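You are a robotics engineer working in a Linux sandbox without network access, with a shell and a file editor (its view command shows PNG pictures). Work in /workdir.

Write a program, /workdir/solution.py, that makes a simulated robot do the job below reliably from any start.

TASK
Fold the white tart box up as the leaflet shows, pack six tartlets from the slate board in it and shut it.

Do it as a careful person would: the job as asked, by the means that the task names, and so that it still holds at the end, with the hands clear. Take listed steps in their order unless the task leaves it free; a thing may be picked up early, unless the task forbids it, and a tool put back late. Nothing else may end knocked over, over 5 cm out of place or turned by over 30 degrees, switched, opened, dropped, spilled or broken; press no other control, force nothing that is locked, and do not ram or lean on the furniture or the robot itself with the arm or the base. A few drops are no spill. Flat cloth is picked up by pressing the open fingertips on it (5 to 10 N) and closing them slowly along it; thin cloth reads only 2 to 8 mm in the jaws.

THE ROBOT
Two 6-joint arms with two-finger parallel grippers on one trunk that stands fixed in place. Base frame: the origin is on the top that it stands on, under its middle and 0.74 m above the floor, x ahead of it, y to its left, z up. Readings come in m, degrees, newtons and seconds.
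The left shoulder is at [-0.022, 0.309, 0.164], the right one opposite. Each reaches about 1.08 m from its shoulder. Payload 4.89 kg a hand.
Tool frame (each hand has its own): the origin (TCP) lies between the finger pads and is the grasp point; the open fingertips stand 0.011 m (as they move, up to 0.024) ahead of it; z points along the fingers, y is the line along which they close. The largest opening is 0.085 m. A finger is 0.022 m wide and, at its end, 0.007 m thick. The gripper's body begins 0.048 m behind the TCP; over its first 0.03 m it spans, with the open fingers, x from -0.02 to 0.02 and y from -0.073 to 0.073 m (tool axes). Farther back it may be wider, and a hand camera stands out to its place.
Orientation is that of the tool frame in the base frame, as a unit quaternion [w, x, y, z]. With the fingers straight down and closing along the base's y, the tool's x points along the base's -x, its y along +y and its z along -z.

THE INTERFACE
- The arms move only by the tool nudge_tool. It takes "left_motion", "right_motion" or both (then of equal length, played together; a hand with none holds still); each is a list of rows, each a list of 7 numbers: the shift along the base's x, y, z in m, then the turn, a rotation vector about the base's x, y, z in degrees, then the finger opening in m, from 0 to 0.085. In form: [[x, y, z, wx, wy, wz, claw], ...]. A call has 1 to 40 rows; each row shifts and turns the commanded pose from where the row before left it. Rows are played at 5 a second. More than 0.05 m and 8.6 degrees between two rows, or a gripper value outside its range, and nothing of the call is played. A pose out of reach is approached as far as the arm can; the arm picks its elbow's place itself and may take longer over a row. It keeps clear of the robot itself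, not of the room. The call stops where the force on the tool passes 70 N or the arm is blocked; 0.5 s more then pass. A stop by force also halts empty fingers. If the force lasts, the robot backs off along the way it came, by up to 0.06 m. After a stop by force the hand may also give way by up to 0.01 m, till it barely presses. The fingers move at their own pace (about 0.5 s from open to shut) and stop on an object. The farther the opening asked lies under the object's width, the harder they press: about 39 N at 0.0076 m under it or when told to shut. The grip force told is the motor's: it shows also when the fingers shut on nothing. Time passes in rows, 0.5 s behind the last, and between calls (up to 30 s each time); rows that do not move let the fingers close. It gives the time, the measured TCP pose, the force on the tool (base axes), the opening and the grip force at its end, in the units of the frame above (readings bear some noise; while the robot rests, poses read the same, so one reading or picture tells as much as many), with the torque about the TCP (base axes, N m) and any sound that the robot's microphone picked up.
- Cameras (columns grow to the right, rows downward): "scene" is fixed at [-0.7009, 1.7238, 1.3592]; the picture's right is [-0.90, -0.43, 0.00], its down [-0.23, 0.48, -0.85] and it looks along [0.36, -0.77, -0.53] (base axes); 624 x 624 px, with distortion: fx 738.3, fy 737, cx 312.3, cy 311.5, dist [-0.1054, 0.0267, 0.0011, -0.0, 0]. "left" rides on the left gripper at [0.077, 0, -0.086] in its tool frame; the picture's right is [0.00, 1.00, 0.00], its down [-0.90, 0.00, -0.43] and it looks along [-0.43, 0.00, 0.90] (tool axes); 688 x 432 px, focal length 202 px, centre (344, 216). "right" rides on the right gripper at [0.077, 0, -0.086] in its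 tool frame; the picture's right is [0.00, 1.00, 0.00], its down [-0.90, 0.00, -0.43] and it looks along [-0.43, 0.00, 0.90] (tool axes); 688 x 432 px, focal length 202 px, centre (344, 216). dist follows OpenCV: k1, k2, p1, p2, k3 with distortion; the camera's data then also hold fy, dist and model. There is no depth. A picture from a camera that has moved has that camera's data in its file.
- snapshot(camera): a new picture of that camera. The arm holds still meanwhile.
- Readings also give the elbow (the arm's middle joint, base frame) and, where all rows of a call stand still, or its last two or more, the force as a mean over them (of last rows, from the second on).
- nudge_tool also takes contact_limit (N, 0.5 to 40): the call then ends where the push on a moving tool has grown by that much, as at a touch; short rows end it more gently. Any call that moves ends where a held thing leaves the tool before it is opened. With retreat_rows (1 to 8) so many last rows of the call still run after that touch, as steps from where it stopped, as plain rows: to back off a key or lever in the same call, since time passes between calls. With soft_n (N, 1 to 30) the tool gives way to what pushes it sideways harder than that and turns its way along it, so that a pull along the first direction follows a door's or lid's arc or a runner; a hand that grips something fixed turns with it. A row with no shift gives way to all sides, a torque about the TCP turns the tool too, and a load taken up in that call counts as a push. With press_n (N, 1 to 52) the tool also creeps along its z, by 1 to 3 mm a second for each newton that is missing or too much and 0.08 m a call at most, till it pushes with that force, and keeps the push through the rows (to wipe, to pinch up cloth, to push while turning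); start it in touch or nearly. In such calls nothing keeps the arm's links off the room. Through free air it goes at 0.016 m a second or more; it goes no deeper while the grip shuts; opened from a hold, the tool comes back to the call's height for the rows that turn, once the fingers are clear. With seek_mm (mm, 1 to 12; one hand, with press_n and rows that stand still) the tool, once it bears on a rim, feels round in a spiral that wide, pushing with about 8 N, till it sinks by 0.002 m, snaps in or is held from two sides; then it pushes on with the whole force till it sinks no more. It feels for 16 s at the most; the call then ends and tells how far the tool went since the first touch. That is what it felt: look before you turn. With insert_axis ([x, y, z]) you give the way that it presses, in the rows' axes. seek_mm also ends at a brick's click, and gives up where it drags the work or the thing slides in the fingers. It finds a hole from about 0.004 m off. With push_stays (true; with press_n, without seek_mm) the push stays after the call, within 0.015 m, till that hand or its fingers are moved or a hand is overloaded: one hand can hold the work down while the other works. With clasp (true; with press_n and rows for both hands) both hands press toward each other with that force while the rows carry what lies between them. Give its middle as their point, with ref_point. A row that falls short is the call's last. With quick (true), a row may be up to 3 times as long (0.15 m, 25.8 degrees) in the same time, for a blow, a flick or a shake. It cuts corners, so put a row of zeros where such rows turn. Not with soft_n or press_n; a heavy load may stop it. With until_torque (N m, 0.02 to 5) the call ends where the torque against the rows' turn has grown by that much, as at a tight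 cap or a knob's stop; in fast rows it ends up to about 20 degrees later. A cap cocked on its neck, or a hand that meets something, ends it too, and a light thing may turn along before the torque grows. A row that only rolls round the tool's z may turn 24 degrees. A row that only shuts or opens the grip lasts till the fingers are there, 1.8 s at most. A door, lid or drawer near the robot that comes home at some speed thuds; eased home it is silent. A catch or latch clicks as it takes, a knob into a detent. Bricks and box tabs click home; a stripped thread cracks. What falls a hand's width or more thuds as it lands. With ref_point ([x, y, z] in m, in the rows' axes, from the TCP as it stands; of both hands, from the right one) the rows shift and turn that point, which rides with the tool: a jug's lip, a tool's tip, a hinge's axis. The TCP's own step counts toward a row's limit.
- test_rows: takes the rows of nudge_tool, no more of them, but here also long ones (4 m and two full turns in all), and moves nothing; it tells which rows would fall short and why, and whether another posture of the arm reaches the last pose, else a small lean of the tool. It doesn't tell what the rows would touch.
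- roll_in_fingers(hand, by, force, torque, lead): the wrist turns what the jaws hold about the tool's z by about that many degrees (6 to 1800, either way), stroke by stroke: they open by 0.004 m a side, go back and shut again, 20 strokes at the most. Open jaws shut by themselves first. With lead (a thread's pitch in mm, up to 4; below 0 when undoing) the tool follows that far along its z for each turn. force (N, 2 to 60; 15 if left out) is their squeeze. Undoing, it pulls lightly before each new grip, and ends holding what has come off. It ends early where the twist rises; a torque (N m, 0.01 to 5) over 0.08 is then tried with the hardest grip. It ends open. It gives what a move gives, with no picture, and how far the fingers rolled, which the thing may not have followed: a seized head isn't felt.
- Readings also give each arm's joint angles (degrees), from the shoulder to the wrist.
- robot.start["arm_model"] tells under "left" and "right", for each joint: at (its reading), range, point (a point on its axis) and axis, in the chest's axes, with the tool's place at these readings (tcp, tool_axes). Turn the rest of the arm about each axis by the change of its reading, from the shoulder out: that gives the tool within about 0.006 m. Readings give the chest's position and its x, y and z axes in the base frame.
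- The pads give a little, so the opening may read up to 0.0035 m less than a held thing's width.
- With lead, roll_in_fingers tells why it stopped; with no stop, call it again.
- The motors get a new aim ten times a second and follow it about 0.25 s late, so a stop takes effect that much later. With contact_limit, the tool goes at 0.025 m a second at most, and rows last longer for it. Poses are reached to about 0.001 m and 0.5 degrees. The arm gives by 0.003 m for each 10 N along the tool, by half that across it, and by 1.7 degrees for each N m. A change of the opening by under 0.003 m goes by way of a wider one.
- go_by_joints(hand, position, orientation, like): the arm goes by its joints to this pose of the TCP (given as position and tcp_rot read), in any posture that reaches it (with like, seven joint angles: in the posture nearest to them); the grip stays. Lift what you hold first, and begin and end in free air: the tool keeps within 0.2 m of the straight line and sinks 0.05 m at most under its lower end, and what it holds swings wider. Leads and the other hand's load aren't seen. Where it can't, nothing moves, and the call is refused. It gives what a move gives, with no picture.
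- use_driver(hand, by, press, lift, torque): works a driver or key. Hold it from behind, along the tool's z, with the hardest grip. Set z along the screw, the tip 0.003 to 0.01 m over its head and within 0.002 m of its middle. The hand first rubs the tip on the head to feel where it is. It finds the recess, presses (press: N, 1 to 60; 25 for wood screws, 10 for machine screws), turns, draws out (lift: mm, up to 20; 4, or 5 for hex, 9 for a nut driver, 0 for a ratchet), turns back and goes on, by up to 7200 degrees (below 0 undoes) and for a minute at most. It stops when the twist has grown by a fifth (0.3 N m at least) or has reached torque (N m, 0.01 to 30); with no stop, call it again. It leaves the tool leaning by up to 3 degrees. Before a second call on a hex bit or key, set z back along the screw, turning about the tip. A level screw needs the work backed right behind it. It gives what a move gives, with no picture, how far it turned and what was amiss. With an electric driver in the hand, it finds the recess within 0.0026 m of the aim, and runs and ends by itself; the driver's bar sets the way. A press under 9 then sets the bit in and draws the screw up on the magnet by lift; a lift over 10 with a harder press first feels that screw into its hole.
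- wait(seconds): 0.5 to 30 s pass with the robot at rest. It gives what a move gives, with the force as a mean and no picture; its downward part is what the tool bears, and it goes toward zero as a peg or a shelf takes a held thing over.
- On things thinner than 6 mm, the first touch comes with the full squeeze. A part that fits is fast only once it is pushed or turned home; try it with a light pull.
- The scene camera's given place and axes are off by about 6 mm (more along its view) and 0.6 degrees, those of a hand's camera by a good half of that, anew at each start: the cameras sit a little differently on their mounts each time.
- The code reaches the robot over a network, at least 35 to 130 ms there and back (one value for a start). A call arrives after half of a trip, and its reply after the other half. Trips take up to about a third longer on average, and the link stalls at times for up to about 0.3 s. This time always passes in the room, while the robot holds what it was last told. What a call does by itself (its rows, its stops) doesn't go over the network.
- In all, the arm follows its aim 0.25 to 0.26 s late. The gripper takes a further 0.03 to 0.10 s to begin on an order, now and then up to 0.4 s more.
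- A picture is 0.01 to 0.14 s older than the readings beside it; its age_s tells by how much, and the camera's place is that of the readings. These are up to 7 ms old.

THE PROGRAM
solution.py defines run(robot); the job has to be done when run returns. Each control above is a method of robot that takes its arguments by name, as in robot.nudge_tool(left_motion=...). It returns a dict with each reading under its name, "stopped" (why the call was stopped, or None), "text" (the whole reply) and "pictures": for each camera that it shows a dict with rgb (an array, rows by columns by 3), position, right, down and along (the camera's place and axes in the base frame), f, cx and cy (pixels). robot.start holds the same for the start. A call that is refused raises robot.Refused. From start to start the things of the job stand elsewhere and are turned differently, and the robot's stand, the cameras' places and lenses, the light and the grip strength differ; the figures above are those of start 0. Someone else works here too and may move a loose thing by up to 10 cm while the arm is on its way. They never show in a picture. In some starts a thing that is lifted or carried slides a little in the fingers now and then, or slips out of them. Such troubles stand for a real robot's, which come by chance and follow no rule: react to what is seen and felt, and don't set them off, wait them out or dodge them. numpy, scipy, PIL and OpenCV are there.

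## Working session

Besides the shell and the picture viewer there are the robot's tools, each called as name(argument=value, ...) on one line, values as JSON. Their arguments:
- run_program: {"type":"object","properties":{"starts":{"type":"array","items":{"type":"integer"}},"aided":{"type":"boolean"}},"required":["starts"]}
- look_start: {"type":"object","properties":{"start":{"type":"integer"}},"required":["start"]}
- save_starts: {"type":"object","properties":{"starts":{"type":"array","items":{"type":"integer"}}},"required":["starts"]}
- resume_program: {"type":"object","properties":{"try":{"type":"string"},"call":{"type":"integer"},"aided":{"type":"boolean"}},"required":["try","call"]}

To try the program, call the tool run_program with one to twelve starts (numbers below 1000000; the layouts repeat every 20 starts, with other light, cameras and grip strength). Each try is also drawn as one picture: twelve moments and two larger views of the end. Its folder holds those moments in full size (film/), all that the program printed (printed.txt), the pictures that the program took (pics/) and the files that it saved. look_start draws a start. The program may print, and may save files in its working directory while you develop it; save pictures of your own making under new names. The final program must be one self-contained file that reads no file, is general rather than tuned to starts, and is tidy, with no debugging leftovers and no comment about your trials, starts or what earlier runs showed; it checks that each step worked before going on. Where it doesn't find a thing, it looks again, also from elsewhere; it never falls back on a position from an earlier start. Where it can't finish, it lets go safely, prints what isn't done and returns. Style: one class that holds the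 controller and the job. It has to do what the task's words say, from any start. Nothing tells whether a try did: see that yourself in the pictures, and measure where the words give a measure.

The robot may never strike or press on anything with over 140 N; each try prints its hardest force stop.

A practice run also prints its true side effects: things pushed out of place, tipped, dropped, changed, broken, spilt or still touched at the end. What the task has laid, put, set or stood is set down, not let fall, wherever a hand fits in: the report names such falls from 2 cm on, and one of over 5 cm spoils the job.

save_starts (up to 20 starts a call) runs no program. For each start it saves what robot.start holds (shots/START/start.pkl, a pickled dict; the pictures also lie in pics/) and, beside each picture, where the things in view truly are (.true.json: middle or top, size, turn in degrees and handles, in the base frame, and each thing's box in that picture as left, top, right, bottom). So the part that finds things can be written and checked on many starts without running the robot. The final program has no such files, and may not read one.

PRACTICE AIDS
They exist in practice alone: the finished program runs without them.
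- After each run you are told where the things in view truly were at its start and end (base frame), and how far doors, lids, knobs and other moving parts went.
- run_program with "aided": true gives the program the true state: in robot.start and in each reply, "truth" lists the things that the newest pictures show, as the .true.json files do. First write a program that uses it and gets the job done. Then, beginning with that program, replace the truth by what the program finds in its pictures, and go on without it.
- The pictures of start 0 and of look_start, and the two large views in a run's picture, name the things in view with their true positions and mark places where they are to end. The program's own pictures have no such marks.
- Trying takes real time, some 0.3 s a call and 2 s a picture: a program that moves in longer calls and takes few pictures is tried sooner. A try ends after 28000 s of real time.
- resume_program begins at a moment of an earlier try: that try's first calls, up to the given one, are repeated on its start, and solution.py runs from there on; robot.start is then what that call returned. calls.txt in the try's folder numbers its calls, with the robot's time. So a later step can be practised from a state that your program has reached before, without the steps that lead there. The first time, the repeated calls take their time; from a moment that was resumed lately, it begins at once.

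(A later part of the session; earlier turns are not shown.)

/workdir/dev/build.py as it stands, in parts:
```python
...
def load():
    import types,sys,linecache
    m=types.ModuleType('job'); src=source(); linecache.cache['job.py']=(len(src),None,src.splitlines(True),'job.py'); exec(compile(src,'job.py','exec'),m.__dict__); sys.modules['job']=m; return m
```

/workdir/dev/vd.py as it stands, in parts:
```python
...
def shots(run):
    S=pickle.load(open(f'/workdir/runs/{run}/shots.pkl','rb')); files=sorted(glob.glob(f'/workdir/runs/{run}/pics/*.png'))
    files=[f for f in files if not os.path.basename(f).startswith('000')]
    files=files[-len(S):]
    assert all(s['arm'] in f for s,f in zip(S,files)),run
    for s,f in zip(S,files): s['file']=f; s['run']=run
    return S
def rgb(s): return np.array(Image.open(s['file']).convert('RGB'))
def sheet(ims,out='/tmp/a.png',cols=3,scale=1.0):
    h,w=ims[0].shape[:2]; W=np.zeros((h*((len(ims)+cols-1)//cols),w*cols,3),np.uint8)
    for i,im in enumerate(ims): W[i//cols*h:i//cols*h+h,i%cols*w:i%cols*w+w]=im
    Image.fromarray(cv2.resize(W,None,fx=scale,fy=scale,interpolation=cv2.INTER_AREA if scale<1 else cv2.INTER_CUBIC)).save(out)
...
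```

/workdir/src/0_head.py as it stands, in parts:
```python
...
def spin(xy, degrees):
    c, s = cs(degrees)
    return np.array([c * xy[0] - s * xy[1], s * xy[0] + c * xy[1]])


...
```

```bash
cd /workdir; cat src/4_lid.py; cat dev/harness.py dev/vd.py dev/build.py
```

```text
    # ----- Back wall, lid, wings and flap -----

    def wall_pose(self, hand, opening=0, height=14, tilt=0):
        """Fingers astride the front wall, with the box tilted about that wall's foot."""
        along, lean, roll = WALL_GRIP[hand]
        axes = turn((1, 0, 0), tilt)
        return self.at(axes @ [0, 4.8, height] + [along, -83, 0],
                       *lean_and_roll(axes @ attitude([0, 0, 0, *lean, roll]), roll), opening)

    def take_wall(self, hand, height=14):
        self.travel(hand, self.wall_pose(hand, 30, 70), 110)
        self.locate()
        self.move(hand, self.wall_pose(hand, 30, 60), self.wall_pose(hand, 30, height), step=12, rest=1)
        self.grip(hand, 0)
        self.check(7 < self.opening(hand) < 12, "the fingers miss the front wall")

    def leave_wall(self, hand):
        self.grip(hand, 28, rest=1)
        self.move(hand, self.wall_pose(hand, 28, 84), step=15)

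    def carry(self, hand, *stations):
        path = []
        for station in stations:
            for self.box in np.linspace(self.box, station, 3)[1:]:
                path.append(self.wall_pose(hand))
        self.move(hand, *path, step=10, turn_step=2, rest=2)

    def panel_pose(self, panel, folds, point, lean, roll, opening, finger=0, twist=0):
        """Fingers that reach along a panel from the flap's end and close across it, at a point of the flat blank."""
        axes, shift = panel_frames({**self.folds, **folds})[panel]
        c, s = cs(lean)
        along, across = np.array([-s, -c, 0]), -UP if abs(roll) < 90 else UP
        tool = axes @ turn((0, 1, 0), twist) @ np.column_stack([np.cross(across, along), across, along])
        return self.at(axes @ np.array(point, float) + shift, *lean_and_roll(tool, roll), opening, finger)

    def slot_pose(self, side, tilt, back, lid, lean, along=215, opening=10, out=0):
        """Fingers that take a flat wing loosely between them from its side."""
        point = side * (np.interp(lean, [15, 60], [124, 113]) + out), along, HALF_CARD
        return self.panel_pose(named(side, "wing"), {"base": tilt, "back": back, "lid": lid}, point,
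                               side * lean, 0 if side > 0 else -180, opening)

    def wing_pose(self, side, angle, opening=0, out=0):
        name = named(side, "wing")
        return self.panel_pose(name, {name: angle}, (126 * side, 241 + out, HALF_CARD), 18 * side,
                               0 if side > 0 else -180, opening)

    def raise_lid(self):
        """Tilts the box to get at a wing, swings the lid up by it, and leaves each hand holding a wing."""
        side = 1 if self.mirrored else -1
        hand, other = (FAR, NEAR) if self.mirrored else (NEAR, FAR)
        self.take_wall(FAR)
        self.carry(FAR, (155, 130, 4), (157, 75, 2))
        if self.mirrored:
            self.leave_wall(FAR)
            self.travel(FAR, np.array([330, -120, 250, 0, 0, 90, 60.0]))
            self.take_wall(NEAR)
        self.carry(other, LID_START[self.mirrored])
        self.move(other, *[self.wall_pose(other, tilt=tilt) for tilt in (7, 14, 21, 28)], turn_step=4, rest=2)
        first = 28, -17, -10, 90
        beside = self.slot_pose(side, *first, opening=60, out=46)
        self.travel(hand, np.array([380 if self.mirrored else 20, 140, 300, 0, 0, beside[5], 60]), 300)
        self.move(hand, raised(beside, 80), beside, rest=1)
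        self.settle(hand)
        self.move(hand, self.slot_pose(side, *first, opening=60), step=12, rest=1)
        self.grip(hand, 10, rest=1)
        path = (21, -4, -3, 90), (14, 8, 4, 88), (7, 18, 8, 85), (0, 28, 10, 80), (0, 45, 10, 70)
        self.play({hand: [self.slot_pose(side, *point) for point in path],
                   other: [self.wall_pose(other, tilt=point[0]) for point in path]}, step=10, turn_step=5)
        paths = {hand: [], other: []}
        for self.box, point in zip(np.linspace(self.box, LID_STATION[self.mirrored], 5)[1:],
                                   ((56, 10, 58, 222), (67, 10, 45, 229), (75, 10, 30, 235), (82, 10, 15, 241))):
            paths[hand].append(self.slot_pose(side, 0, *point))
            paths[other].append(self.wall_pose(other))
        self.play(paths, step=10, turn_step=5)
        self.folds.update(back=75, lid=10)
        self.move(hand, self.wing_pose(side, 0, 10), self.wing_pose(side, 0), step=8, rest=2)
        self.check(1.5 < self.opening(hand) < 6, "the lid has not come up")
        self.leave_wall(other)
        self.travel(other, self.wing_pose(-side, 0, 50, 60), 250)
        self.move(other, self.wing_pose(-side, 0, 50), step=12, rest=1)
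        self.grip(other, 0)
        self.check(1.5 < self.opening(other) < 6, "the fingers miss the second wing")
        self.box = np.array(LID_STATION[False], float)
        self.play({FAR: [self.wing_pose(1, 0)], NEAR: [self.wing_pose(-1, 0)]}, step=2, turn_step=0.5, rest=1)

    def pinch_pose(self, side, angle, wider=0, out=0):
        """One fingertip's corner on the outside of a wing that stands at an angle, the other behind the lid."""
        deep = (side < 0) * np.clip((angle - 125) / 45, 0, 1)
        lean, twist = 32 + 18 * deep, np.interp(angle, [120, 140, 170], [28, 25, 0])
        (c, s), (c_twist, s_twist) = cs(angle), cs(twist)
        across, inward = np.array([s_twist, c_twist]), np.array([-c_twist, s_twist])
        radius = np.interp(angle, [105, 135, 170], [29, 33, 35]) + 15 * deep
        corner = min(radius, 35.5) * np.array([c, s]) + HALF_CARD * np.array([s, -c]) + max(radius - 35.5, 0) * inward
        opening = (corner[1] + HALF_CARD + np.interp(angle, [38, 75, 95], [10, 5, 0])) / c_twist
        middle = corner - across * opening / 2 - inward * 11 * cs(lean)[0]
        point = side * (103 + middle[0] + 0.3 * out), 240 - 18 * deep + out, HALF_CARD + middle[1]
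        return self.panel_pose("lid", {}, point, side * lean, 0 if side > 0 else -180, max(opening + wider, 0),
                               twist=side * twist)

    def fold_wing(self, side):
        """Turns the held wing in, then pinches it flat on the lid so that its crease keeps the bend."""
        hand = FAR if side > 0 else NEAR
        self.move(hand, *[self.wing_pose(side, angle) for angle in np.linspace(0, 114, 16)[1:]], rest=2)
        self.move(hand, *[self.wing_pose(side, angle) for angle in (100, 86, 72, 58)], rest=1)
        self.grip(hand, 24, rest=1)
        self.move(hand, self.wing_pose(side, 58, 24, 80), self.pinch_pose(side, 38, 4, 80), step=20, rest=1)
        self.move(hand, self.pinch_pose(side, 38, 4), step=12, rest=1)
        for angles in ((50, 62, 75, 85, 95), (105, 120), (135, 150, 160, 170)):
            self.move(hand, *[self.pinch_pose(side, angle) for angle in angles], step=3, turn_step=3, rest=2)
        self.move(hand, self.pinch_pose(side, 176, -10), rest=8)
        self.check(6 < self.opening(hand) < 12, "a wing does not fold")
        self.folds[named(side, "wing")] = 170

    def flap_pose(self, angle, opening=0, out=0, lean=-10):
        return self.panel_pose("flap", {"flap": angle}, (55, 294 + out, HALF_CARD), lean, 180, opening)

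    def fold_wings(self):
        self.fold_wing(1)
        self.move(FAR, *[self.pinch_pose(1, angle) for angle in (170, 150, 135, 120, 105, 90)],
                  self.pinch_pose(1, 72, 6), step=5, turn_step=5, rest=1)
        self.move(FAR, self.pinch_pose(1, 72, 6, 90), step=20)
        self.folds["right wing"] = 96
        self.travel(FAR, self.flap_pose(0, 44, 45, 18), 290)
        self.move(FAR, self.flap_pose(0, 44, 0, 18), step=12, rest=1)
        self.grip(FAR, 0)
        self.check(1.5 < self.opening(FAR) < 6, "the fingers miss the flap")
        self.fold_wing(-1)

    def fold_flap(self):
        """Leans the lid back a little, to make room for the hand, and creases the flap."""
        self.folds.update(back=64, lid=6)
        self.play({NEAR: [self.pinch_pose(-1, 176, -10)], FAR: [self.flap_pose(0, 0, 0, 18)]}, step=6, turn_step=3)
        self.move(FAR, self.flap_pose(0, 16, 0, 18), self.flap_pose(0, 16), self.flap_pose(0), rest=2)
        self.move(FAR, *[self.flap_pose(angle) for angle in np.linspace(0, 105, 15)[1:]], rest=4)
        self.check(1.5 < self.opening(FAR) < 6, "the flap has left the fingers")
        self.move(FAR, *[self.flap_pose(angle) for angle in np.linspace(105, 54, 8)[1:]], rest=1)
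        self.grip(FAR, 24)
        self.move(FAR, self.flap_pose(54, 24, 50), step=15)
        self.folds["flap"] = 54

    # ----- Packing -----

    @staticmethod
    def tart_pose(place, height, roll, tilt, opening):
        return hand_pose([*place, height + abs(tilt) / 9], tilt * np.array(cs(roll)), roll, opening)

    @staticmethod
    def pick_plan(place):
        """Roll and tilt at which the far hand reaches a place, clear of its own shoulder and of the mast."""
        def merit(plan):
            roll, tilt = plan
            axis = np.array(cs(roll)) * cs(tilt)[1]
            room = min(np.linalg.norm(place + 266 * axis - FAR_FOOT) - 280,
                       *(np.linalg.norm(place + length * axis) - 100 for length in (120, 266)), 0)
            return 3 * room - tilt - 0.02 * abs(roll - 30)

        return max(((roll, tilt) for roll in range(-40, 181, 10) for tilt in range(0, 31, 3)), key=merit)

    def pack_one(self, place, slot, spare):
        goal, set_roll, set_tilt = slot
        roll, tilt = self.pick_plan(place)
        self.travel(FAR, self.tart_pose(place, 60, roll, tilt, 66), 130)
        place = min(self.find_tartlets(), key=lambda found: np.linalg.norm(found - place))
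        self.move(FAR, self.tart_pose(place, 50, roll, tilt, 66), self.tart_pose(place, 18, roll, tilt, 66), step=8, rest=1)
        self.grip(FAR, 43, rest=3)
        if tilt - set_tilt > 9:
            new_roll, new_tilt = self.pick_plan(spare)
            self.move(FAR, self.tart_pose(place, 50, roll, tilt, 43), self.tart_pose(spare, 50, new_roll, tilt, 43),
                      self.tart_pose(spare, 24, new_roll, tilt, 43), step=20, carrying=True)
            self.move(FAR, self.tart_pose(spare, 17, new_roll, tilt, 43), step=3, rest=1)
            place, roll = spare, new_roll
            self.move(FAR, self.tart_pose(place, 17, roll, tilt, 60), self.tart_pose(place, 18, roll, new_tilt, 60), turn_step=6)
            tilt = new_tilt
            self.grip(FAR, 43, rest=3)
        goal, gate = (self.box[:2] + spin(point, self.box[2]) for point in (goal, (20, -110)))
        set_roll += self.box[2]
        self.move(FAR, self.tart_pose(place, 80, roll, tilt, 43), self.tart_pose(gate, 80, set_roll, set_tilt, 43),
                  *[self.tart_pose(goal, height, set_roll, set_tilt, 43) for height in (75, 16)], step=25, rest=1, carrying=True)
        self.move(FAR, self.tart_pose(goal, 9, set_roll, set_tilt, 43), step=3, rest=2)
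        self.grip(FAR, 56, rest=1)
        self.move(FAR, self.tart_pose(goal, 70, set_roll, set_tilt, 56), self.tart_pose(gate, 90, set_roll, set_tilt, 56), step=20)

    def pack(self):
        spare = None
        for slot in PLACES:
            self.travel(FAR, np.array([175, -90, 170, 0, 0, 180, 66.0]), 280 if spare is None else 130)
            self.locate()
            place = min(self.find_tartlets(), key=lambda found: (self.pick_plan(found)[1], -found[1]))
            spare = place if spare is None else spare
            self.pack_one(place, slot, spare)

    # ----- Shutting -----

    def backrest_pose(self, opening, out=0):
        """The near hand with its rear finger behind the lid."""
        return self.panel_pose("lid", {}, (-66 - 0.77 * out, 222 + 0.64 * out, 0), -50, -180, opening, -1)

    def lid_pose(self, back, lid, lean, opening=75, behind=0, beyond=0):
        """The far hand with its rear fingertip on the outside of the lid, near the flap."""
        axes, shift = panel_frames({"back": back, "lid": lid})["lid"]
        c, s = cs(max(90 - lean, back + lid))
        reach = beyond - np.interp(lid, [40, 60], [24, 32])
        tip = axes @ [35, 280, 0] + shift + reach * np.array([0, c, s]) + behind * np.array([0, s, -c])
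        return self.at(tip, (0, lean), 180, opening, -1)

    def tuck_pose(self, lid, flap, radius, lean):
        """The far hand with its front fingertip on the flap and its rear one on the lid."""
        axes, shift = panel_frames({"back": 90, "lid": lid, "flap": flap})["flap"]
        c, s = cs(flap)
        opening = (radius * s + HALF_CARD * (1 - c)) / cs(90 - lid - lean)[1]
        return self.at(axes @ [35, 280 + radius, 0] + shift, (0, lean), 180, opening, 1)

    def shut(self):
        self.take_wall(FAR, 26)
        self.move(NEAR, self.backrest_pose(30), self.backrest_pose(64), step=2, rest=2)
        self.folds["left wing"] = 103
        self.leave_wall(FAR)
        self.locate()
        self.travel(FAR, self.lid_pose(64, 6, -5, behind=12, beyond=65), 280)
        self.move(FAR, self.lid_pose(64, 6, -5, behind=12), step=12)
        self.move(FAR, self.lid_pose(64, 6, -15, behind=3), self.lid_pose(70, 8, -25), step=5, turn_step=5, rest=1)
        self.grip(NEAR, 85, rest=1)
        self.move(NEAR, self.backrest_pose(85, 100), raised(self.backrest_pose(85, 100), 40), step=20)
        self.move(FAR, *[self.lid_pose(*point) for point in (
            (78, 12, -38), (84, 18, -42), (87, 30, -42), (89, 40, -38), (89, 50, -33), (89, 65, -28))],
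            step=8, turn_step=4, rest=2)
        self.folds.update(back=90, lid=62)
        self.travel(NEAR, self.at((-30, 108, 15), (0, 0), -90), 200)
        self.locate()
        self.move(NEAR, self.at((-30, 94, 15), (0, 0), -90), step=4, rest=2)
        self.move(FAR, self.lid_pose(90, 65, -10, 72), self.lid_pose(90, 65, 5, 66), step=6, turn_step=6, rest=1)
        for path in (((65, 35, 28, 5), (65, 54, 26, 2), (65, 80, 23, -3)), ((67, 100, 21, -8), (69, 120, 20, -14)),
                     ((71, 135, 20, -20),), ((78, 132, 19, -22), (82, 125, 17, -22))):
            self.move(FAR, *[self.tuck_pose(*point) for point in path], step=3, turn_step=3, rest=2)
        self.move(FAR, self.lid_pose(90, 82, -20, 50), self.lid_pose(90, 83, 10, 50), step=3, turn_step=5, rest=2)
        self.move(FAR, self.lid_pose(90, 88, 10, 50), self.lid_pose(90, 91, 10, 50), step=3, rest=3)
        self.play({FAR: [self.shifted(FAR, dz=20), self.shifted(FAR, dz=120)],
                   NEAR: [self.shifted(NEAR, dy=15), self.shifted(NEAR, dy=15, dz=120)]}, step=10, rest=2)
        self.folds.update(back=89, flap=88)
        self.confirm("lid", 92, 87, 97)

import sys; sys.path.insert(0,'/workdir/dev')
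import build,pickle,inspect,traceback,time,numpy as np
from lib import SHORT
job=build.load(); NEAR,FAR=job.NEAR,job.FAR; spin=job.spin
SH={'FW':'front','WT':'top','IW':'inner','BW':'back','LID':'lid','FL':'flap','RS':'right side','LS':'left side','RF':'right front ear','LF':'left front ear','RB':'right back ear','LB':'left back ear','RW':'right wing','LW':'left wing'}
PIV={'RS':(106.5,0),'LS':(-106.5,0),'FW':(0,-81.5),'BW':(0,81.5)}
def r1(x): return np.round(x,1).tolist()
class Logged(job.TartBoxJob):
    """Logs every call against the truth."""
    def __init__(s,robot):
        super().__init__(robot); s.n=0; s.out=open('calls.log','w',buffering=1); s.truth=robot.start.get('truth',[]); s.shots=[]; s.last={}; s.tbox=None; s.marks={}
    def say(s,*a): print(*a,file=s.out)
    def parts(s):
        o={}
        for t in s.truth:
            if 'now' in t:
                k=SHORT.get(t['name'][15:],t['name'])
                if s.mirrored and k in('RS','LS','RF','LF','RB','LB','LW','RW'): k={'R':'L','L':'R'}[k[0]]+k[1]
                o[k]=t
        return o
    def truebox(s):
        b=[t for t in s.truth if t['name']=='white tart box']
        if not b: return None
        b=b[0]; c=np.array(b['centre'][:2])*1000*s.mirror[:2]; yaw=(360-b['yaw'])%360-180 if s.mirrored else b['yaw']
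        P=s.parts(); A=[(0,0)];Bq=[c]
        for k,v in PIV.items():
            if k in P: A.append(v);Bq.append(np.array(P[k]['pivot'][:2])*1000*s.mirror[:2])
        A=np.array([spin(a,yaw) for a in A]);Bq=np.array(Bq); a=A-A.mean(0);q=Bq-Bq.mean(0)
        d=np.degrees((a[:,0]*q[:,1]-a[:,1]*q[:,0]).sum()/((a*a).sum()+50**2)); s.tilt=b['tilt']
        return np.array([*(Bq.mean(0)-spin(A.mean(0),d)),yaw+d])
    def changes(s):
        out=[]
        for k,t in s.parts().items():
            if abs(t['now']-s.last.get(k,0))>=1.5: out.append(f"{k}={t['now']:.0f}"); s.last[k]=t['now']
        b=s.truebox()
        if b is not None and (s.tbox is None or np.abs(b-s.tbox).max()>0.9): out.append(f'box{r1(b)}'+(f't{s.tilt}' if s.tilt else '')); s.tbox=b
        return ' '.join(out)
    def where(s):
        fr=[f for f in inspect.stack(0) if f.filename=='job.py' and f.function not in('move','play','<lambda>','send','<listcomp>','run','work')]
        return '<'.join(f.function for f in fr[:2])+(f':{fr[0].lineno}' if fr else '')
    def send(s,poses,options):
        h0=len(s.heard); super().send(poses,options); s.n+=1; s.truth=s.reply.get('truth',[]); txt=''
        for h,part in poses.items():
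            p=s.measured(h); tip=p[:3]+job.attitude(p)@job.tip_offset(p[6],0); miss=np.linalg.norm(p[:3]-part[-1][:3])
            txt+=f" {h[0]}{np.round([*spin(tip[:2]-s.box[:2],-s.box[2]),tip[2]]).astype(int).tolist()} F{np.round(s.force(h)).astype(int).tolist()} w{p[6]:.1f}"+(f' miss{miss:.0f}' if miss>4 else '')
        st=s.reply['stopped']; ex=[l[:150] for l in s.reply['text'].split('\n') if l and not l.startswith(('left','right','time_s','chest','head pan','stopped in','stops so'))]
        s.say(s.n,s.where(),txt.replace(', ',','),s.changes(),('!! '+st[17:90]) if st else '',*ex)
    def settle(s,h):
        m=s.miss(h); t=s.reply['time_s']; n=s.n; super().settle(h); s.n+=1
        if s.n>n+1 or s.reply['time_s']==t or s.miss(h)>1 or s.reply['time_s']>t+2.5 or s.reply['stopped']: s.say(s.n,s.where(),f'SETTLE {m:.1f}->{s.miss(h):.1f} dt{s.reply["time_s"]-t:.1f}',s.reply['stopped'])
    def shot(s,hand,kind):
        r=s.robot.snapshot(camera=s.arm[hand]); s.n+=1; s.truth=r.get('truth',[]); pic=r['pictures'][s.arm[hand]]
        s.shots.append(dict(n=s.n,kind=kind,where=s.where(),hand=hand,arm=s.arm[hand],mirrored=s.mirrored,cam={k:v for k,v in pic.items() if k!='rgb'},box=s.box.copy(),folds=dict(s.folds),tbox=s.truebox(),tilt=getattr(s,'tilt',0),
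            tfolds={SH[k]:t['now'] for k,t in s.parts().items()},tarts=s.truetarts(),poses={h:s.measured(h) for h in(NEAR,FAR)},joints={h:s.reading(h,'joint angles') for h in(NEAR,FAR)}))
        return r
    def truetarts(s): return [np.array(t['centre'])*1000*s.mirror for t in s.truth if t['name']=='tartlet']
    def mark(s,name):
        pickle.dump({k:getattr(s,k) for k in s.KEEP if hasattr(s,k)},open(f'state_{s.n}.pkl','wb')); s.say(f'== {name} (from call {s.n}, {s.reply["time_s"]} s)')
    KEEP=('aim','box','folds','mounts','mirrored','n','last')
    def restore(s,path):
        d=pickle.load(open(path,'rb')); s.face(d['mirrored']); s.__dict__.update(d)
    def go(s,first=0,last=99):
        t0=time.time(); name=None
        try:
            for i,(name,step) in enumerate(s.steps()):
                if first<=i<=last: s.mark(f'{i} {name}'); step()
            print('done',end=' ')
        except Exception as e:
            s.say(traceback.format_exc()); print('FAILED',name,repr(e),'call',s.n,end=' ')
        pickle.dump(s.shots,open('shots.pkl','wb')); print(round(time.time()-t0),'s real')
class Aided(Logged):
    def view(s,hand): s.shot(hand,'calibrate')
    def calibrate(s,views): s.box=s.truebox()
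    def find_blank(s):
        for h in(NEAR,FAR): s.shot(h,'find')
        b=[x['tbox'] for x in s.shots if x['tbox'] is not None]; s.face(b[0][1]<0)
    def locate(s,reach=0,kind='locate'):
        for h in(NEAR,FAR): s.shot(h,kind)
        b=[x['tbox'] for x in s.shots[-2:] if x['tbox'] is not None]
        if b: s.say('   locate',r1(np.mean(b,0)),'was',r1(s.box)); s.box=np.mean(b,0)
    def confirm(s,name,expected,low,high):
        s.folds[name]=expected; s.locate(kind='confirm '+name); a=[x['tfolds'][name] for x in s.shots[-2:] if name in x['tfolds']]
        if a: s.folds[name]=a[0]; s.check(low<=a[0]<=high,f'{name} {a[0]}')
    def find_tartlets(s):
        s.shot(FAR,'tartlets'); return [t[:2] for t in s.truetarts() if t[1]<s.box[1]-90]
import sys; sys.path.insert(0,'/workdir/dev')
import pickle,glob,os,numpy as np,cv2
from PIL import Image
def shots(run):
    S=pickle.load(open(f'/workdir/runs/{run}/shots.pkl','rb')); files=sorted(glob.glob(f'/workdir/runs/{run}/pics/*.png'))
    files=[f for f in files if not os.path.basename(f).startswith('000')]
    files=files[-len(S):]
    assert all(s['arm'] in f for s,f in zip(S,files)),run
    for s,f in zip(S,files): s['file']=f; s['run']=run
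    return S
def rgb(s): return np.array(Image.open(s['file']).convert('RGB'))
def sheet(ims,out='/tmp/a.png',cols=3,scale=1.0):
    h,w=ims[0].shape[:2]; W=np.zeros((h*((len(ims)+cols-1)//cols),w*cols,3),np.uint8)
    for i,im in enumerate(ims): W[i//cols*h:i//cols*h+h,i%cols*w:i%cols*w+w]=im
    Image.fromarray(cv2.resize(W,None,fx=scale,fy=scale,interpolation=cv2.INTER_AREA if scale<1 else cv2.INTER_CUBIC)).save(out)
def label(im,t): cv2.putText(im,t,(4,22),0,0.7,(0,255,0),2); return im
import glob
def source(): return ''.join(open(f).read() for f in sorted(glob.glob('/workdir/src/[0-9]_*.py')))
def load():
    import types,sys,linecache
    m=types.ModuleType('job'); src=source(); linecache.cache['job.py']=(len(src),None,src.splitlines(True),'job.py'); exec(compile(src,'job.py','exec'),m.__dict__); sys.modules['job']=m; return m
```

```bash
cd /workdir/dev; cat dry2.py; sed -n 1,60p space.py
```

```text
import sys; sys.path.insert(0,'/workdir/dev')
from an import *
import build,inspect
job=build.load()
SH={'base':'base','front':'FW','top':'WT','inner':'IW','back':'BW','lid':'LID','flap':'FL','right side':'RS','left side':'LS','right front ear':'RF','left front ear':'LF','right back ear':'RB','left back ear':'LB','right wing':'RW','left wing':'LW'}
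class Dry(job.TartBoxJob):
    def __init__(s,box,mirrored=False):
        s.mirrored=mirrored; s.mirror=np.ones(3); s.arm={NEAR:'left',FAR:'right'}; s.reply={'stopped':None}; s.log=[]; s.box=np.array(box,float); s.folds=dict.fromkeys(job.PANELS,0.); s.heard=''
        s.aim={NEAR:job.NEAR_PARK.copy(),FAR:np.array([170,130,190,0,0,90,0.])}; s.now=dict(s.aim); s.stage=''; s.temp={}; s.tarts=[np.array(t,float) for t in[(216,-138),(140,-152),(231,-216),(63,-167),(155,-231),(78,-246)]]
        model.LEAFSIDE=-1 if mirrored else 1
    def measured(s,h): return s.now[h].copy()
    def opening(s,h): return 8
    def force(s,h): return np.array([10.,10,3])
    def check(s,*a): pass
    def settle(s,*a): pass
    def locate(s,*a,**k): pass
    def confirm(s,name,a,*r): s.folds[name]=a
    def view(s,h): pass
    def calibrate(s,v): pass
    def find_tartlets(s): return s.tarts
    def pack_one(s,p,*a): super().pack_one(p,*a); s.tarts=[t for t in s.tarts if t is not p]
    def touch_down(s,h,p,l,r): s.travel(h,s.at((*p,14),l,r),110); s.move(h,s.at((*p,4),l,r))
    def catch_edge(s,hand,pose,w,out,push): s.move(hand,job.raised(pose(w+7,0,2),-1)); return 0,-1
    def panel_pose(s,panel,folds,*a,**k):
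        p=super().panel_pose(panel,folds,*a,**k); s.temp[tuple(np.round(p,3))]=({**s.folds,**folds},s.box.copy()); return p
    def send(s,poses,options):
        fn=[f.function for f in inspect.stack(0)[2:9] if f.function not in('move','play','<module>','<lambda>','run','settle','dry','go')][::-1]
        n=len(next(iter(poses.values())))
        for i in range(1,n):
            for h,p in poses.items(): s.now[h]=p[i]
            key=[s.temp[k] for h in poses if (k:=tuple(np.round(s.now[h],3))) in s.temp]
            if i%2==0 or i==n-1 or key: s.log.append((s.stage+':'+'/'.join(fn[1:3]),list(poses),dict(s.now),key[0] if key else None))
        s.calls=getattr(s,'calls',0)+1; s.time=getattr(s,'time',0)+n*.2+.4
def margins(log):
    out={}
    for name,hands,now,state in log:
        S={h:sph(h,now[h]) for h in now}; m={}
        for h in hands:
            if S[h] is None: m[h,'ik']=-999
            else: m.update({(h,k):v for k,v in S[h][1].items()})
        if all(S.values()):
            m[hands[0],'NF']=model.gap(S[NEAR][0],S[FAR][0])[0]*1e3-8
            if state:
                C=card.cloud(state[1],{SH[k]:v for k,v in state[0].items()},['BW','LID','FL','LW','RW']); X=np.vstack(list(C.values()))[::3]/1000
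                for h in now:
                    P,r,I=S[h][0]; k=I<8; m[h,'armcard']=(np.linalg.norm(P[k][:,None]-X[None],axis=2)-r[k][:,None]).min()*1e3
                m['card','mast']=model.mastgap((X,0*X[:,0],0*X[:,0]))[0]*1e3+10
        for k,v in m.items():
            if v<out.get((name,*k),(999,))[0]: out[(name,*k)]=(round(v),np.round(now.get(k[0],now[FAR])).astype(int).tolist())
    return out
def go(box,mirrored,first=1,last=99,limit=5):
    s=Dry(box,mirrored)
    for i,(name,step) in enumerate(s.steps()):
        if first<=i<=last: s.stage=str(i); step()
    for k,v in margins(s.log).items():
        if v[0]<limit: print(' ',*k,*v)
    print(box,mirrored,s.calls,'calls',round(s.time),'s'); return s
if __name__=='__main__':
    go((66,167,-11),False,limit=0); go((33,199,12),True,limit=0)
import sys; sys.path.insert(0,'/workdir/dev')
from an import *
import json,glob,cv2,re
def things(k):
    T={}
    fs=glob.glob(f'/workdir/shots/{k}/pics/*.true.json')
    for f in fs:
        for t in json.load(open(f))['things']: T[(t['name'],tuple(t['centre']) if t['name']=='tartlet' else 0)]=t
    for f in glob.glob(f'/workdir/runs/014_start{k}/*.pkl'):
        r=pickle.load(open(f,'rb'))
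        if isinstance(r,dict):
            for t in r.get('truth',[]): T[(t['name'],tuple(t['centre']) if t['name']=='tartlet' else 0)]=t
    return T
def rect(t,m):
    a,b=np.array(t['size'][:2])*500
    return np.array([(np.array(t['centre'][:2])*1000+spin(p,t['yaw']))*[1,m] for p in((a,b),(-a,b),(-a,-b),(a,-b))])
LEAF={};SLATE={};BOX={}
for k in range(20):
    T=things(k); m=-1 if k in(5,7,9,15) else 1
    if ('tart box leaflet',0) in T: LEAF[k]=rect(T['tart box leaflet',0],m)
    if ('slate board',0) in T: SLATE[k]=rect(T['slate board',0],m)
    if ('white tart box',0) in T:
        t=T['white tart box',0]; BOX[k]=np.array([t['centre'][0]*1000,t['centre'][1]*1000*m,t['yaw'] if m>0 else (360-t['yaw'])%360-180])
def draw(boxes,out='/tmp/a.png',ang={}):
    im=np.full((900,800,3),255,np.uint8); px=lambda P:np.round((np.array(P)[...,:2]*[1,-1]+[280,600])).astype(np.int32)
    for k,r in LEAF.items(): cv2.polylines(im,[px(r)],1,(0,0,255) if k in(5,7,9,15) else (0,140,255)); 
    for k,r in SLATE.items(): cv2.polylines(im,[px(r)],1,(90,90,90))
    for c,r in(((0,0),45),((60,420),70),((60,420),235)): cv2.circle(im,tuple(map(int,px(c))),r,(0,0,0))
    for b,col in zip(boxes,[(255,0,0),(0,150,0),(200,0,200)]*9):
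        T=card.frames(ang)
        for n,p in card.PANELS.items():
            X=np.array([[*q,1.5] for q in p[3]])@T[n][0].T+T[n][1]; cv2.polylines(im,[px([spin(x,b[2])+b[:2] for x in X])],1,col)
    cv2.imwrite(out,im)
if __name__=='__main__':
    print(sorted(LEAF),sorted(SLATE),{k:np.round(v).astype(int).tolist() for k,v in BOX.items()})
    draw([np.array([105,175,22.]),np.array([108,205,-12.])],ang=dict(RS=79,LS=79))
```

```bash
cd /workdir/dev; python -c "
from vd import *
S=shots('058_start1')
for i,s in enumerate(S): print(i,s['n'],s['kind'],s['where'],s['hand'],np.round(s['poses'][s['hand']]).astype(int).tolist())
"; python -c "
from PIL import Image
im=Image.open('/workdir/start0/pics/000_scene.png'); print(im.size); im.crop((200,180,480,460)).resize((840,840),Image.BICUBIC).save('/tmp/a.png')"
```

```text
0 3 find survey:746 near [292, 190, 361, 0, 0, -90, 0]
1 4 find survey:746 far [290, -192, 359, 0, 0, 90, 0]
2 6 locate survey:748 near [318, 300, 329, 0, 0, -90, 0]
3 7 locate survey:748 far [165, 131, 250, 0, 0, 90, 0]
4 16 locate drag_blank:309 near [318, 300, 329, 0, 0, -90, 0]
5 17 locate drag_blank:309 far [171, 130, 190, 0, 0, 90, 0]
6 26 locate drag_blank:309 near [318, 300, 329, 0, 0, -90, 0]
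7 27 locate drag_blank:309 far [170, 130, 190, 0, 0, 90, 0]
8 29 calibrate learn_cameras:759 far [149, 120, 192, 0, 0, 90, 0]
9 31 calibrate learn_cameras:759 far [149, 141, 220, 0, 0, 0, 0]
10 33 calibrate learn_cameras:759 far [111, 131, 220, 0, 0, 180, 0]
11 37 calibrate learn_cameras:759 near [196, 149, 199, 0, 0, -90, 0]
12 39 calibrate learn_cameras:759 near [109, 141, 220, 0, 0, -180, 0]
13 41 calibrate learn_cameras:759 near [147, 150, 220, 0, 0, 0, 0]
14 54 locate fold_side:380 near [270, 145, 96, 2, -1, -24, 0]
15 55 locate fold_side:380 far [89, 135, 28, 14, -29, 90, 0]
16 63 locate fold_side:387 near [272, 145, 27, 7, -3, -24, 0]
17 64 locate fold_side:387 far [88, 136, 28, 15, -29, 90, 0]
18 70 confirm right side fold_side:398 near [236, 163, 135, 7, -3, -23, 0]
19 71 confirm right side fold_side:398 far [88, 136, 28, 15, -29, 90, 0]
20 79 locate slide<fold_side:323 near [214, 166, 88, 7, -3, -113, 34]
21 80 locate slide<fold_side:323 far [170, -20, 150, 0, -20, 90, 0]
22 87 locate slide<fold_side:334 near [218, 205, 95, 8, 0, -90, 30]
23 88 locate slide<fold_side:334 far [170, -20, 150, 0, -20, 90, 0]
24 100 locate fold_side:380 near [-65, 175, 95, -2, 0, -180, 0]
25 101 locate fold_side:380 far [132, 126, 28, 14, -29, 90, 0]
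26 108 locate fold_side:387 near [-67, 174, 26, -8, 0, -180, 0]
27 109 locate fold_side:387 far [134, 127, 28, 14, -29, 90, 0]
28 115 confirm left side fold_side:398 near [-25, 177, 136, -8, 0, -181, 0]
29 116 confirm left side fold_side:398 far [134, 127, 28, 14, -29, 90, 0]
30 124 locate slide<fold_ear:323 near [222, 205, 88, 8, 0, -91, 34]
31 125 locate slide<fold_ear:323 far [170, -20, 150, 0, -20, 90, 0]
32 132 locate slide<fold_ear:334 near [233, 220, 96, 8, 3, -71, 30]
33 133 locate slide<fold_ear:334 far [170, -20, 150, 0, -20, 90, 0]
34 142 locate fold_ear:429 near [-29, 209, 96, -4, -25, -71, 0]
35 143 locate fold_ear:429 far [188, 129, 29, 10, -29, 109, 0]
36 148 confirm left back ear fold_ear:435 near [-1, 234, 94, -21, -12, -71, 30]
37 149 confirm left back ear fold_ear:435 far [188, 129, 29, 10, -29, 109, 0]
38 157 locate slide<fold_ear:323 near [241, 202, 88, 7, 3, -71, 34]
39 158 locate slide<fold_ear:323 far [170, -20, 150, 0, -20, 90, 0]
40 165 locate slide<fold_ear:334 near [219, 176, 96, 8, -1, -100, 30]
41 166 locate slide<fold_ear:334 far [170, -20, 150, 0, -20, 90, 0]
42 175 locate fold_ear:429 near [261, 264, 97, 2, -21, -100, 0]
43 176 locate fold_ear:429 far [162, 76, 25, 4, -32, 170, 0]
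44 181 confirm right back ear fold_ear:435 near [229, 284, 100, 11, -7, -100, 28]
45 182 confirm right back ear fold_ear:435 far [162, 76, 25, 4, -32, 170, 0]
46 186 locate fold_ear:429 near [-42, 138, 98, -6, 1, -100, 0]
47 187 locate fold_ear:429 far [162, 76, 25, 4, -32, 170, 0]
48 192 confirm left front ear fold_ear:435 near [-10, 121, 101, -7, -3, -99, 26]
49 193 confirm left front ear fold_ear:435 far [162, 76, 25, 4, -32, 170, 0]
50 207 locate fold_ear:429 near [68, 223, 27, 7, -21, 35, 0]
51 208 locate fold_ear:429 far [230, 90, 97, 8, -14, 80, 0]
52 213 confirm right front ear fold_ear:435 near [68, 223, 27, 7, -22, 35, 0]
53 214 confirm right front ear fold_ear:435 far [192, 84, 101, 4, -13, 80, 27]
54 224 locate slide<fold_front:323 near [222, 184, 88, 8, -1, -100, 34]
55 225 locate slide<fold_front:323 far [170, -20, 150, 0, -20, 90, 0]
56 232 locate slide<fold_front:334 near [243, 205, 95, 8, 0, -90, 30]
57 233 locate slide<fold_front:334 far [170, -20, 150, 0, -20, 90, 0]
58 242 locate raise_front<fold_front:445 near [207, 246, 28, 28, -1, 0, 0]
59 243 locate raise_front<fold_front:445 far [129, 13, 94, 0, -2, 90, 0]
60 252 locate raise_front<fold_front:454 near [209, 247, 28, 28, -1, 0, 0]
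61 253 locate raise_front<fold_front:454 far [128, 6, 31, 0, -26, 90, 0]
62 273 confirm front fold_front:496 near [209, 246, 28, 28, -1, 0, 0]
63 274 confirm front fold_front:496 far [129, 133, 134, 0, 0, 179, 0]
(624, 624)
```

View /tmp/a.png

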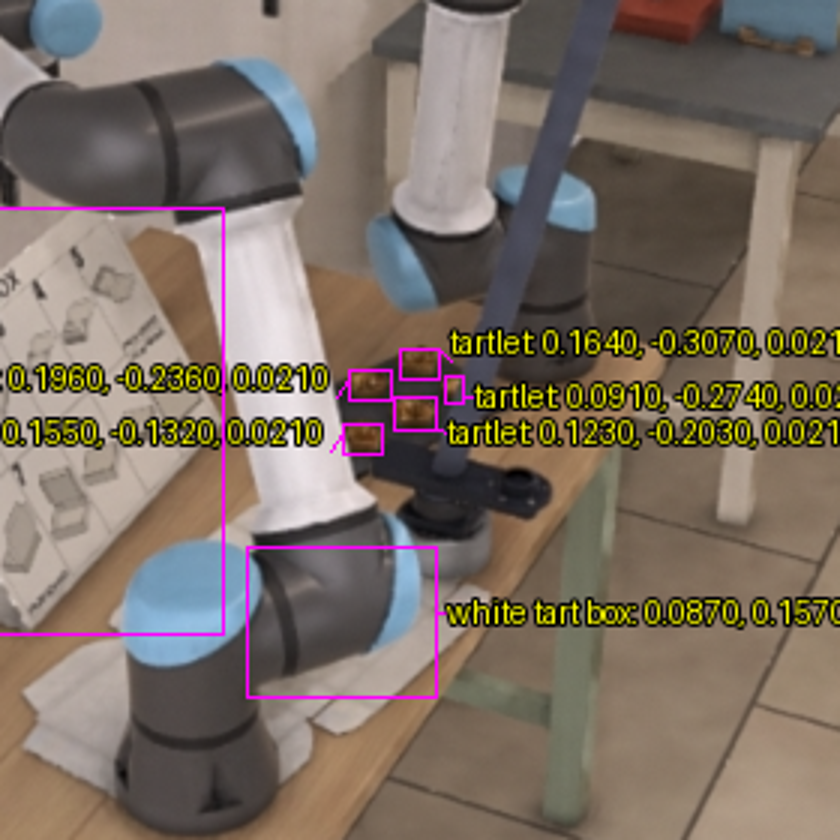

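```bash
cd /workdir/dev; python -c "
from vd import *
S=shots('058_start1')
def proj(c,P):
    d=np.array(P,float)/1000-c['position']; z=d@np.array(c['along']); return np.stack([c['cx']+c['f']*(d@np.array(c['right']))/z,c['cy']+c['f']*(d@np.array(c['down']))/z],-1)
ims=[]
for i in (3,9,10,21):
    s=S[i]; im=np.clip(255*(rgb(s)/255.)**0.6,0,255).astype(np.uint8)
    for z,col in((105,(0,255,0)),):
        P=proj(s['cam'],[(-100,-30,z),(100,-30,z),(100,30,z),(-100,30,z)])
        cv2.polylines(im,[np.round(P).astype(np.int32)],1,col)
    ims.append(im)
sheet(ims,cols=2)
"
```

```text
(no output)
```

View /tmp/a.png

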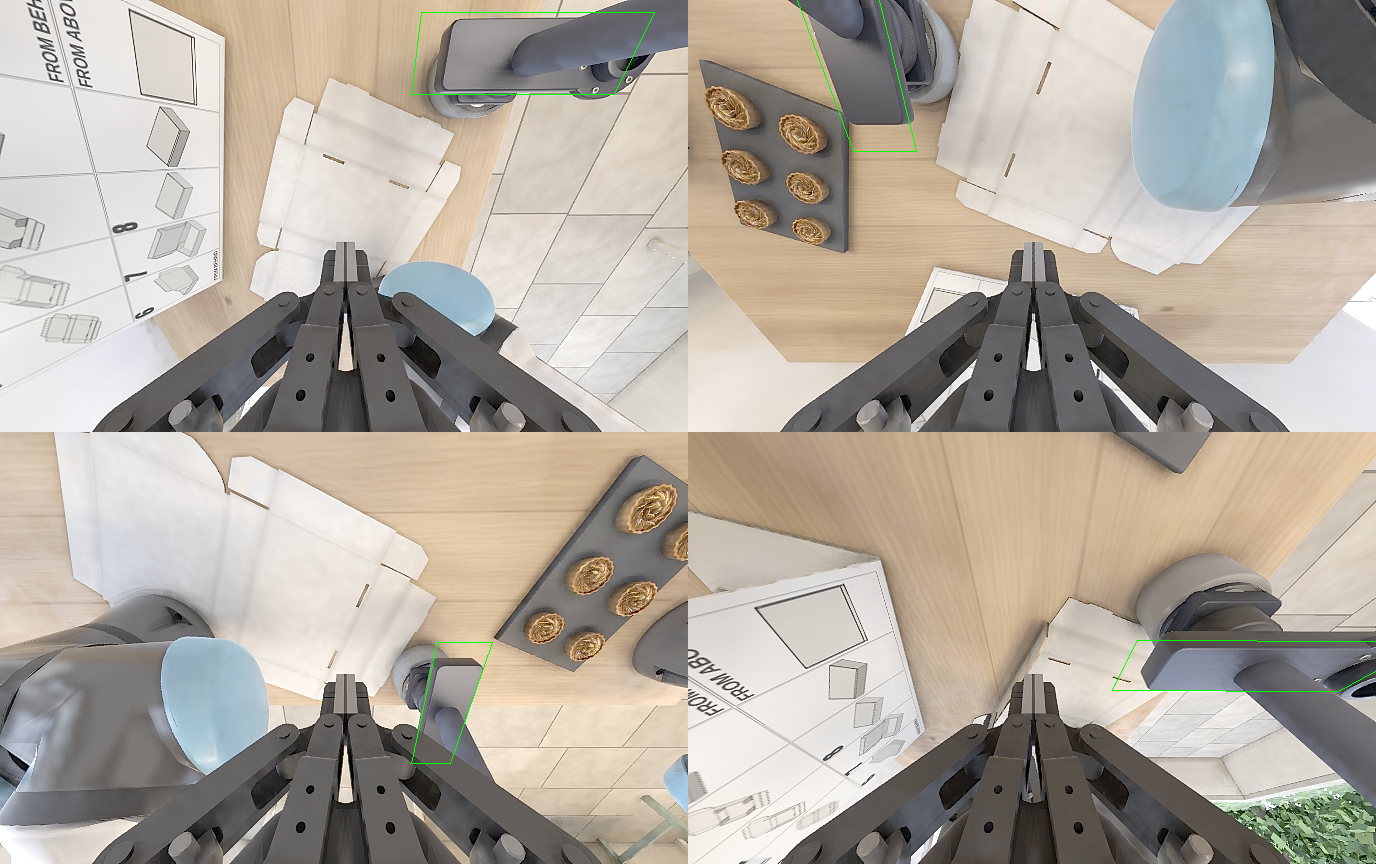

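save_starts(starts=[100,101,102,103,104,105,106,107,108,109,110,111,112,113,114,115,116,117,118,119])

```text
shots/100: start.pkl, pics/000_scene.true.json, pics/000_right.true.json, pics/000_left.true.json
shots/101: start.pkl, pics/000_scene.true.json, pics/000_right.true.json, pics/000_left.true.json
shots/102: start.pkl, pics/000_scene.true.json, pics/000_right.true.json, pics/000_left.true.json
shots/103: start.pkl, pics/000_scene.true.json, pics/000_right.true.json, pics/000_left.true.json
shots/104: start.pkl, pics/000_scene.true.json, pics/000_right.true.json, pics/000_left.true.json
shots/105: start.pkl, pics/000_scene.true.json, pics/000_right.true.json, pics/000_left.true.json
shots/106: start.pkl, pics/000_scene.true.json, pics/000_right.true.json, pics/000_left.true.json
shots/107: start.pkl, pics/000_scene.true.json, pics/000_right.true.json, pics/000_left.true.json
shots/108: start.pkl, pics/000_scene.true.json, pics/000_right.true.json, pics/000_left.true.json
shots/109: start.pkl, pics/000_scene.true.json, pics/000_right.true.json, pics/000_left.true.json
shots/110: start.pkl, pics/000_scene.true.json, pics/000_right.true.json, pics/000_left.true.json
shots/111: start.pkl, pics/000_scene.true.json, pics/000_right.true.json, pics/000_left.true.json
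shots/112: start.pkl, pics/000_scene.true.json, pics/000_right.true.json, pics/000_left.true.json
shots/113: start.pkl, pics/000_scene.true.json, pics/000_right.true.json, pics/000_left.true.json
shots/114: start.pkl, pics/000_scene.true.json, pics/000_right.true.json, pics/000_left.true.json
shots/115: start.pkl, pics/000_scene.true.json, pics/000_right.true.json, pics/000_left.true.json
shots/116: start.pkl, pics/000_scene.true.json, pics/000_right.true.json, pics/000_left.true.json
shots/117: start.pkl, pics/000_scene.true.json, pics/000_right.true.json, pics/000_left.true.json
shots/118: start.pkl, pics/000_scene.true.json, pics/000_right.true.json, pics/000_left.true.json
shots/119: start.pkl, pics/000_scene.true.json, pics/000_right.true.json, pics/000_left.true.json
```

```bash
cd /workdir/dev; python -c "
import pickle,glob,numpy as np
for k in list(range(0,20,4))+list(range(100,120)):
    try: s=pickle.load(open(f'/workdir/shots/{k}/start.pkl','rb'))
    except Exception as e: print(k,e); continue
    print(k,[(c,p['rgb'].shape[:2],round(p['f'],1),round(p['cx'],1),round(p['cy'],1),'dist' in p) for c,p in s['pictures'].items() if c!='scene'])
"
python -c "
from vd import *
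import build; job=build.load()
S=shots('058_start19')
def proj(c,P):
    d=np.array(P,float)/1000-c['position']; z=d@np.array(c['along']); return np.stack([c['cx']+c['f']*(d@np.array(c['right']))/z,c['cy']+c['f']*(d@np.array(c['down']))/z],-1)-.5
ims=[]
for s in [s for s in S if s['kind']=='calibrate'][:4:3]:
    b=s['tbox']; u,v=np.meshgrid(np.arange(-170,170,.5),np.arange(330,-190,-.5)); xy=job.spin((u,v),b[2]); P=np.stack([xy[0]+b[0],xy[1]+b[1],3+0*u],-1)
    p=proj(s['cam'],P).astype(np.float32); im=cv2.remap(rgb(s),p[...,0],p[...,1],cv2.INTER_CUBIC)
    for n,pn in job.PANELS.items():
        for q in pn[3]: cv2.circle(im,(int((q[0]+170)*2),int((330-q[1])*2)),2,(255,0,0),-1)
    for uu in range(-80,81,10):
        for vv in(-70,-80): cv2.circle(im,(int((uu+170)*2),int((330-vv)*2)),1,(0,0,255),-1)
    ims.append(im)
sheet(ims,cols=2)
"
```

```text
0 [('right', (432, 688), 201.7, 344.0, 216.0, False), ('left', (432, 688), 201.7, 344.0, 216.0, False)]
4 [('right', (432, 688), 201.7, 344.0, 216.0, False), ('left', (432, 688), 201.7, 344.0, 216.0, False)]
8 [('right', (432, 688), 201.7, 344.0, 216.0, False), ('left', (432, 688), 201.7, 344.0, 216.0, False)]
12 [('right', (432, 688), 201.7, 344.0, 216.0, False), ('left', (432, 688), 201.7, 344.0, 216.0, False)]
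16 [('right', (432, 688), 201.7, 344.0, 216.0, False), ('left', (432, 688), 201.7, 344.0, 216.0, False)]
100 [('right', (432, 688), 201.7, 344.0, 216.0, False), ('left', (432, 688), 201.7, 344.0, 216.0, False)]
101 [('right', (432, 688), 201.7, 344.0, 216.0, False), ('left', (432, 688), 201.7, 344.0, 216.0, False)]
102 [('right', (432, 688), 201.7, 344.0, 216.0, False), ('left', (432, 688), 201.7, 344.0, 216.0, False)]
103 [('right', (432, 688), 201.7, 344.0, 216.0, False), ('left', (432, 688), 201.7, 344.0, 216.0, False)]
104 [('right', (432, 688), 201.7, 344.0, 216.0, False), ('left', (432, 688), 201.7, 344.0, 216.0, False)]
105 [('right', (432, 688), 201.7, 344.0, 216.0, False), ('left', (432, 688), 201.7, 344.0, 216.0, False)]
106 [('right', (432, 688), 201.7, 344.0, 216.0, False), ('left', (432, 688), 201.7, 344.0, 216.0, False)]
107 [('right', (432, 688), 201.7, 344.0, 216.0, False), ('left', (432, 688), 201.7, 344.0, 216.0, False)]
108 [('right', (432, 688), 201.7, 344.0, 216.0, False), ('left', (432, 688), 201.7, 344.0, 216.0, False)]
109 [('right', (432, 688), 201.7, 344.0, 216.0, False), ('left', (432, 688), 201.7, 344.0, 216.0, False)]
110 [('right', (432, 688), 201.7, 344.0, 216.0, False), ('left', (432, 688), 201.7, 344.0, 216.0, False)]
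111 [('right', (432, 688), 201.7, 344.0, 216.0, False), ('left', (432, 688), 201.7, 344.0, 216.0, False)]
112 [('right', (432, 688), 201.7, 344.0, 216.0, False), ('left', (432, 688), 201.7, 344.0, 216.0, False)]
113 [('right', (432, 688), 201.7, 344.0, 216.0, False), ('left', (432, 688), 201.7, 344.0, 216.0, False)]
114 [('right', (432, 688), 201.7, 344.0, 216.0, False), ('left', (432, 688), 201.7, 344.0, 216.0, False)]
115 [('right', (432, 688), 201.7, 344.0, 216.0, False), ('left', (432, 688), 201.7, 344.0, 216.0, False)]
116 [('right', (432, 688), 201.7, 344.0, 216.0, False), ('left', (432, 688), 201.7, 344.0, 216.0, False)]
117 [('right', (432, 688), 201.7, 344.0, 216.0, False), ('left', (432, 688), 201.7, 344.0, 216.0, False)]
118 [('right', (432, 688), 201.7, 344.0, 216.0, False), ('left', (432, 688), 201.7, 344.0, 216.0, False)]
119 [('right', (432, 688), 201.7, 344.0, 216.0, False), ('left', (432, 688), 201.7, 344.0, 216.0, False)]
```

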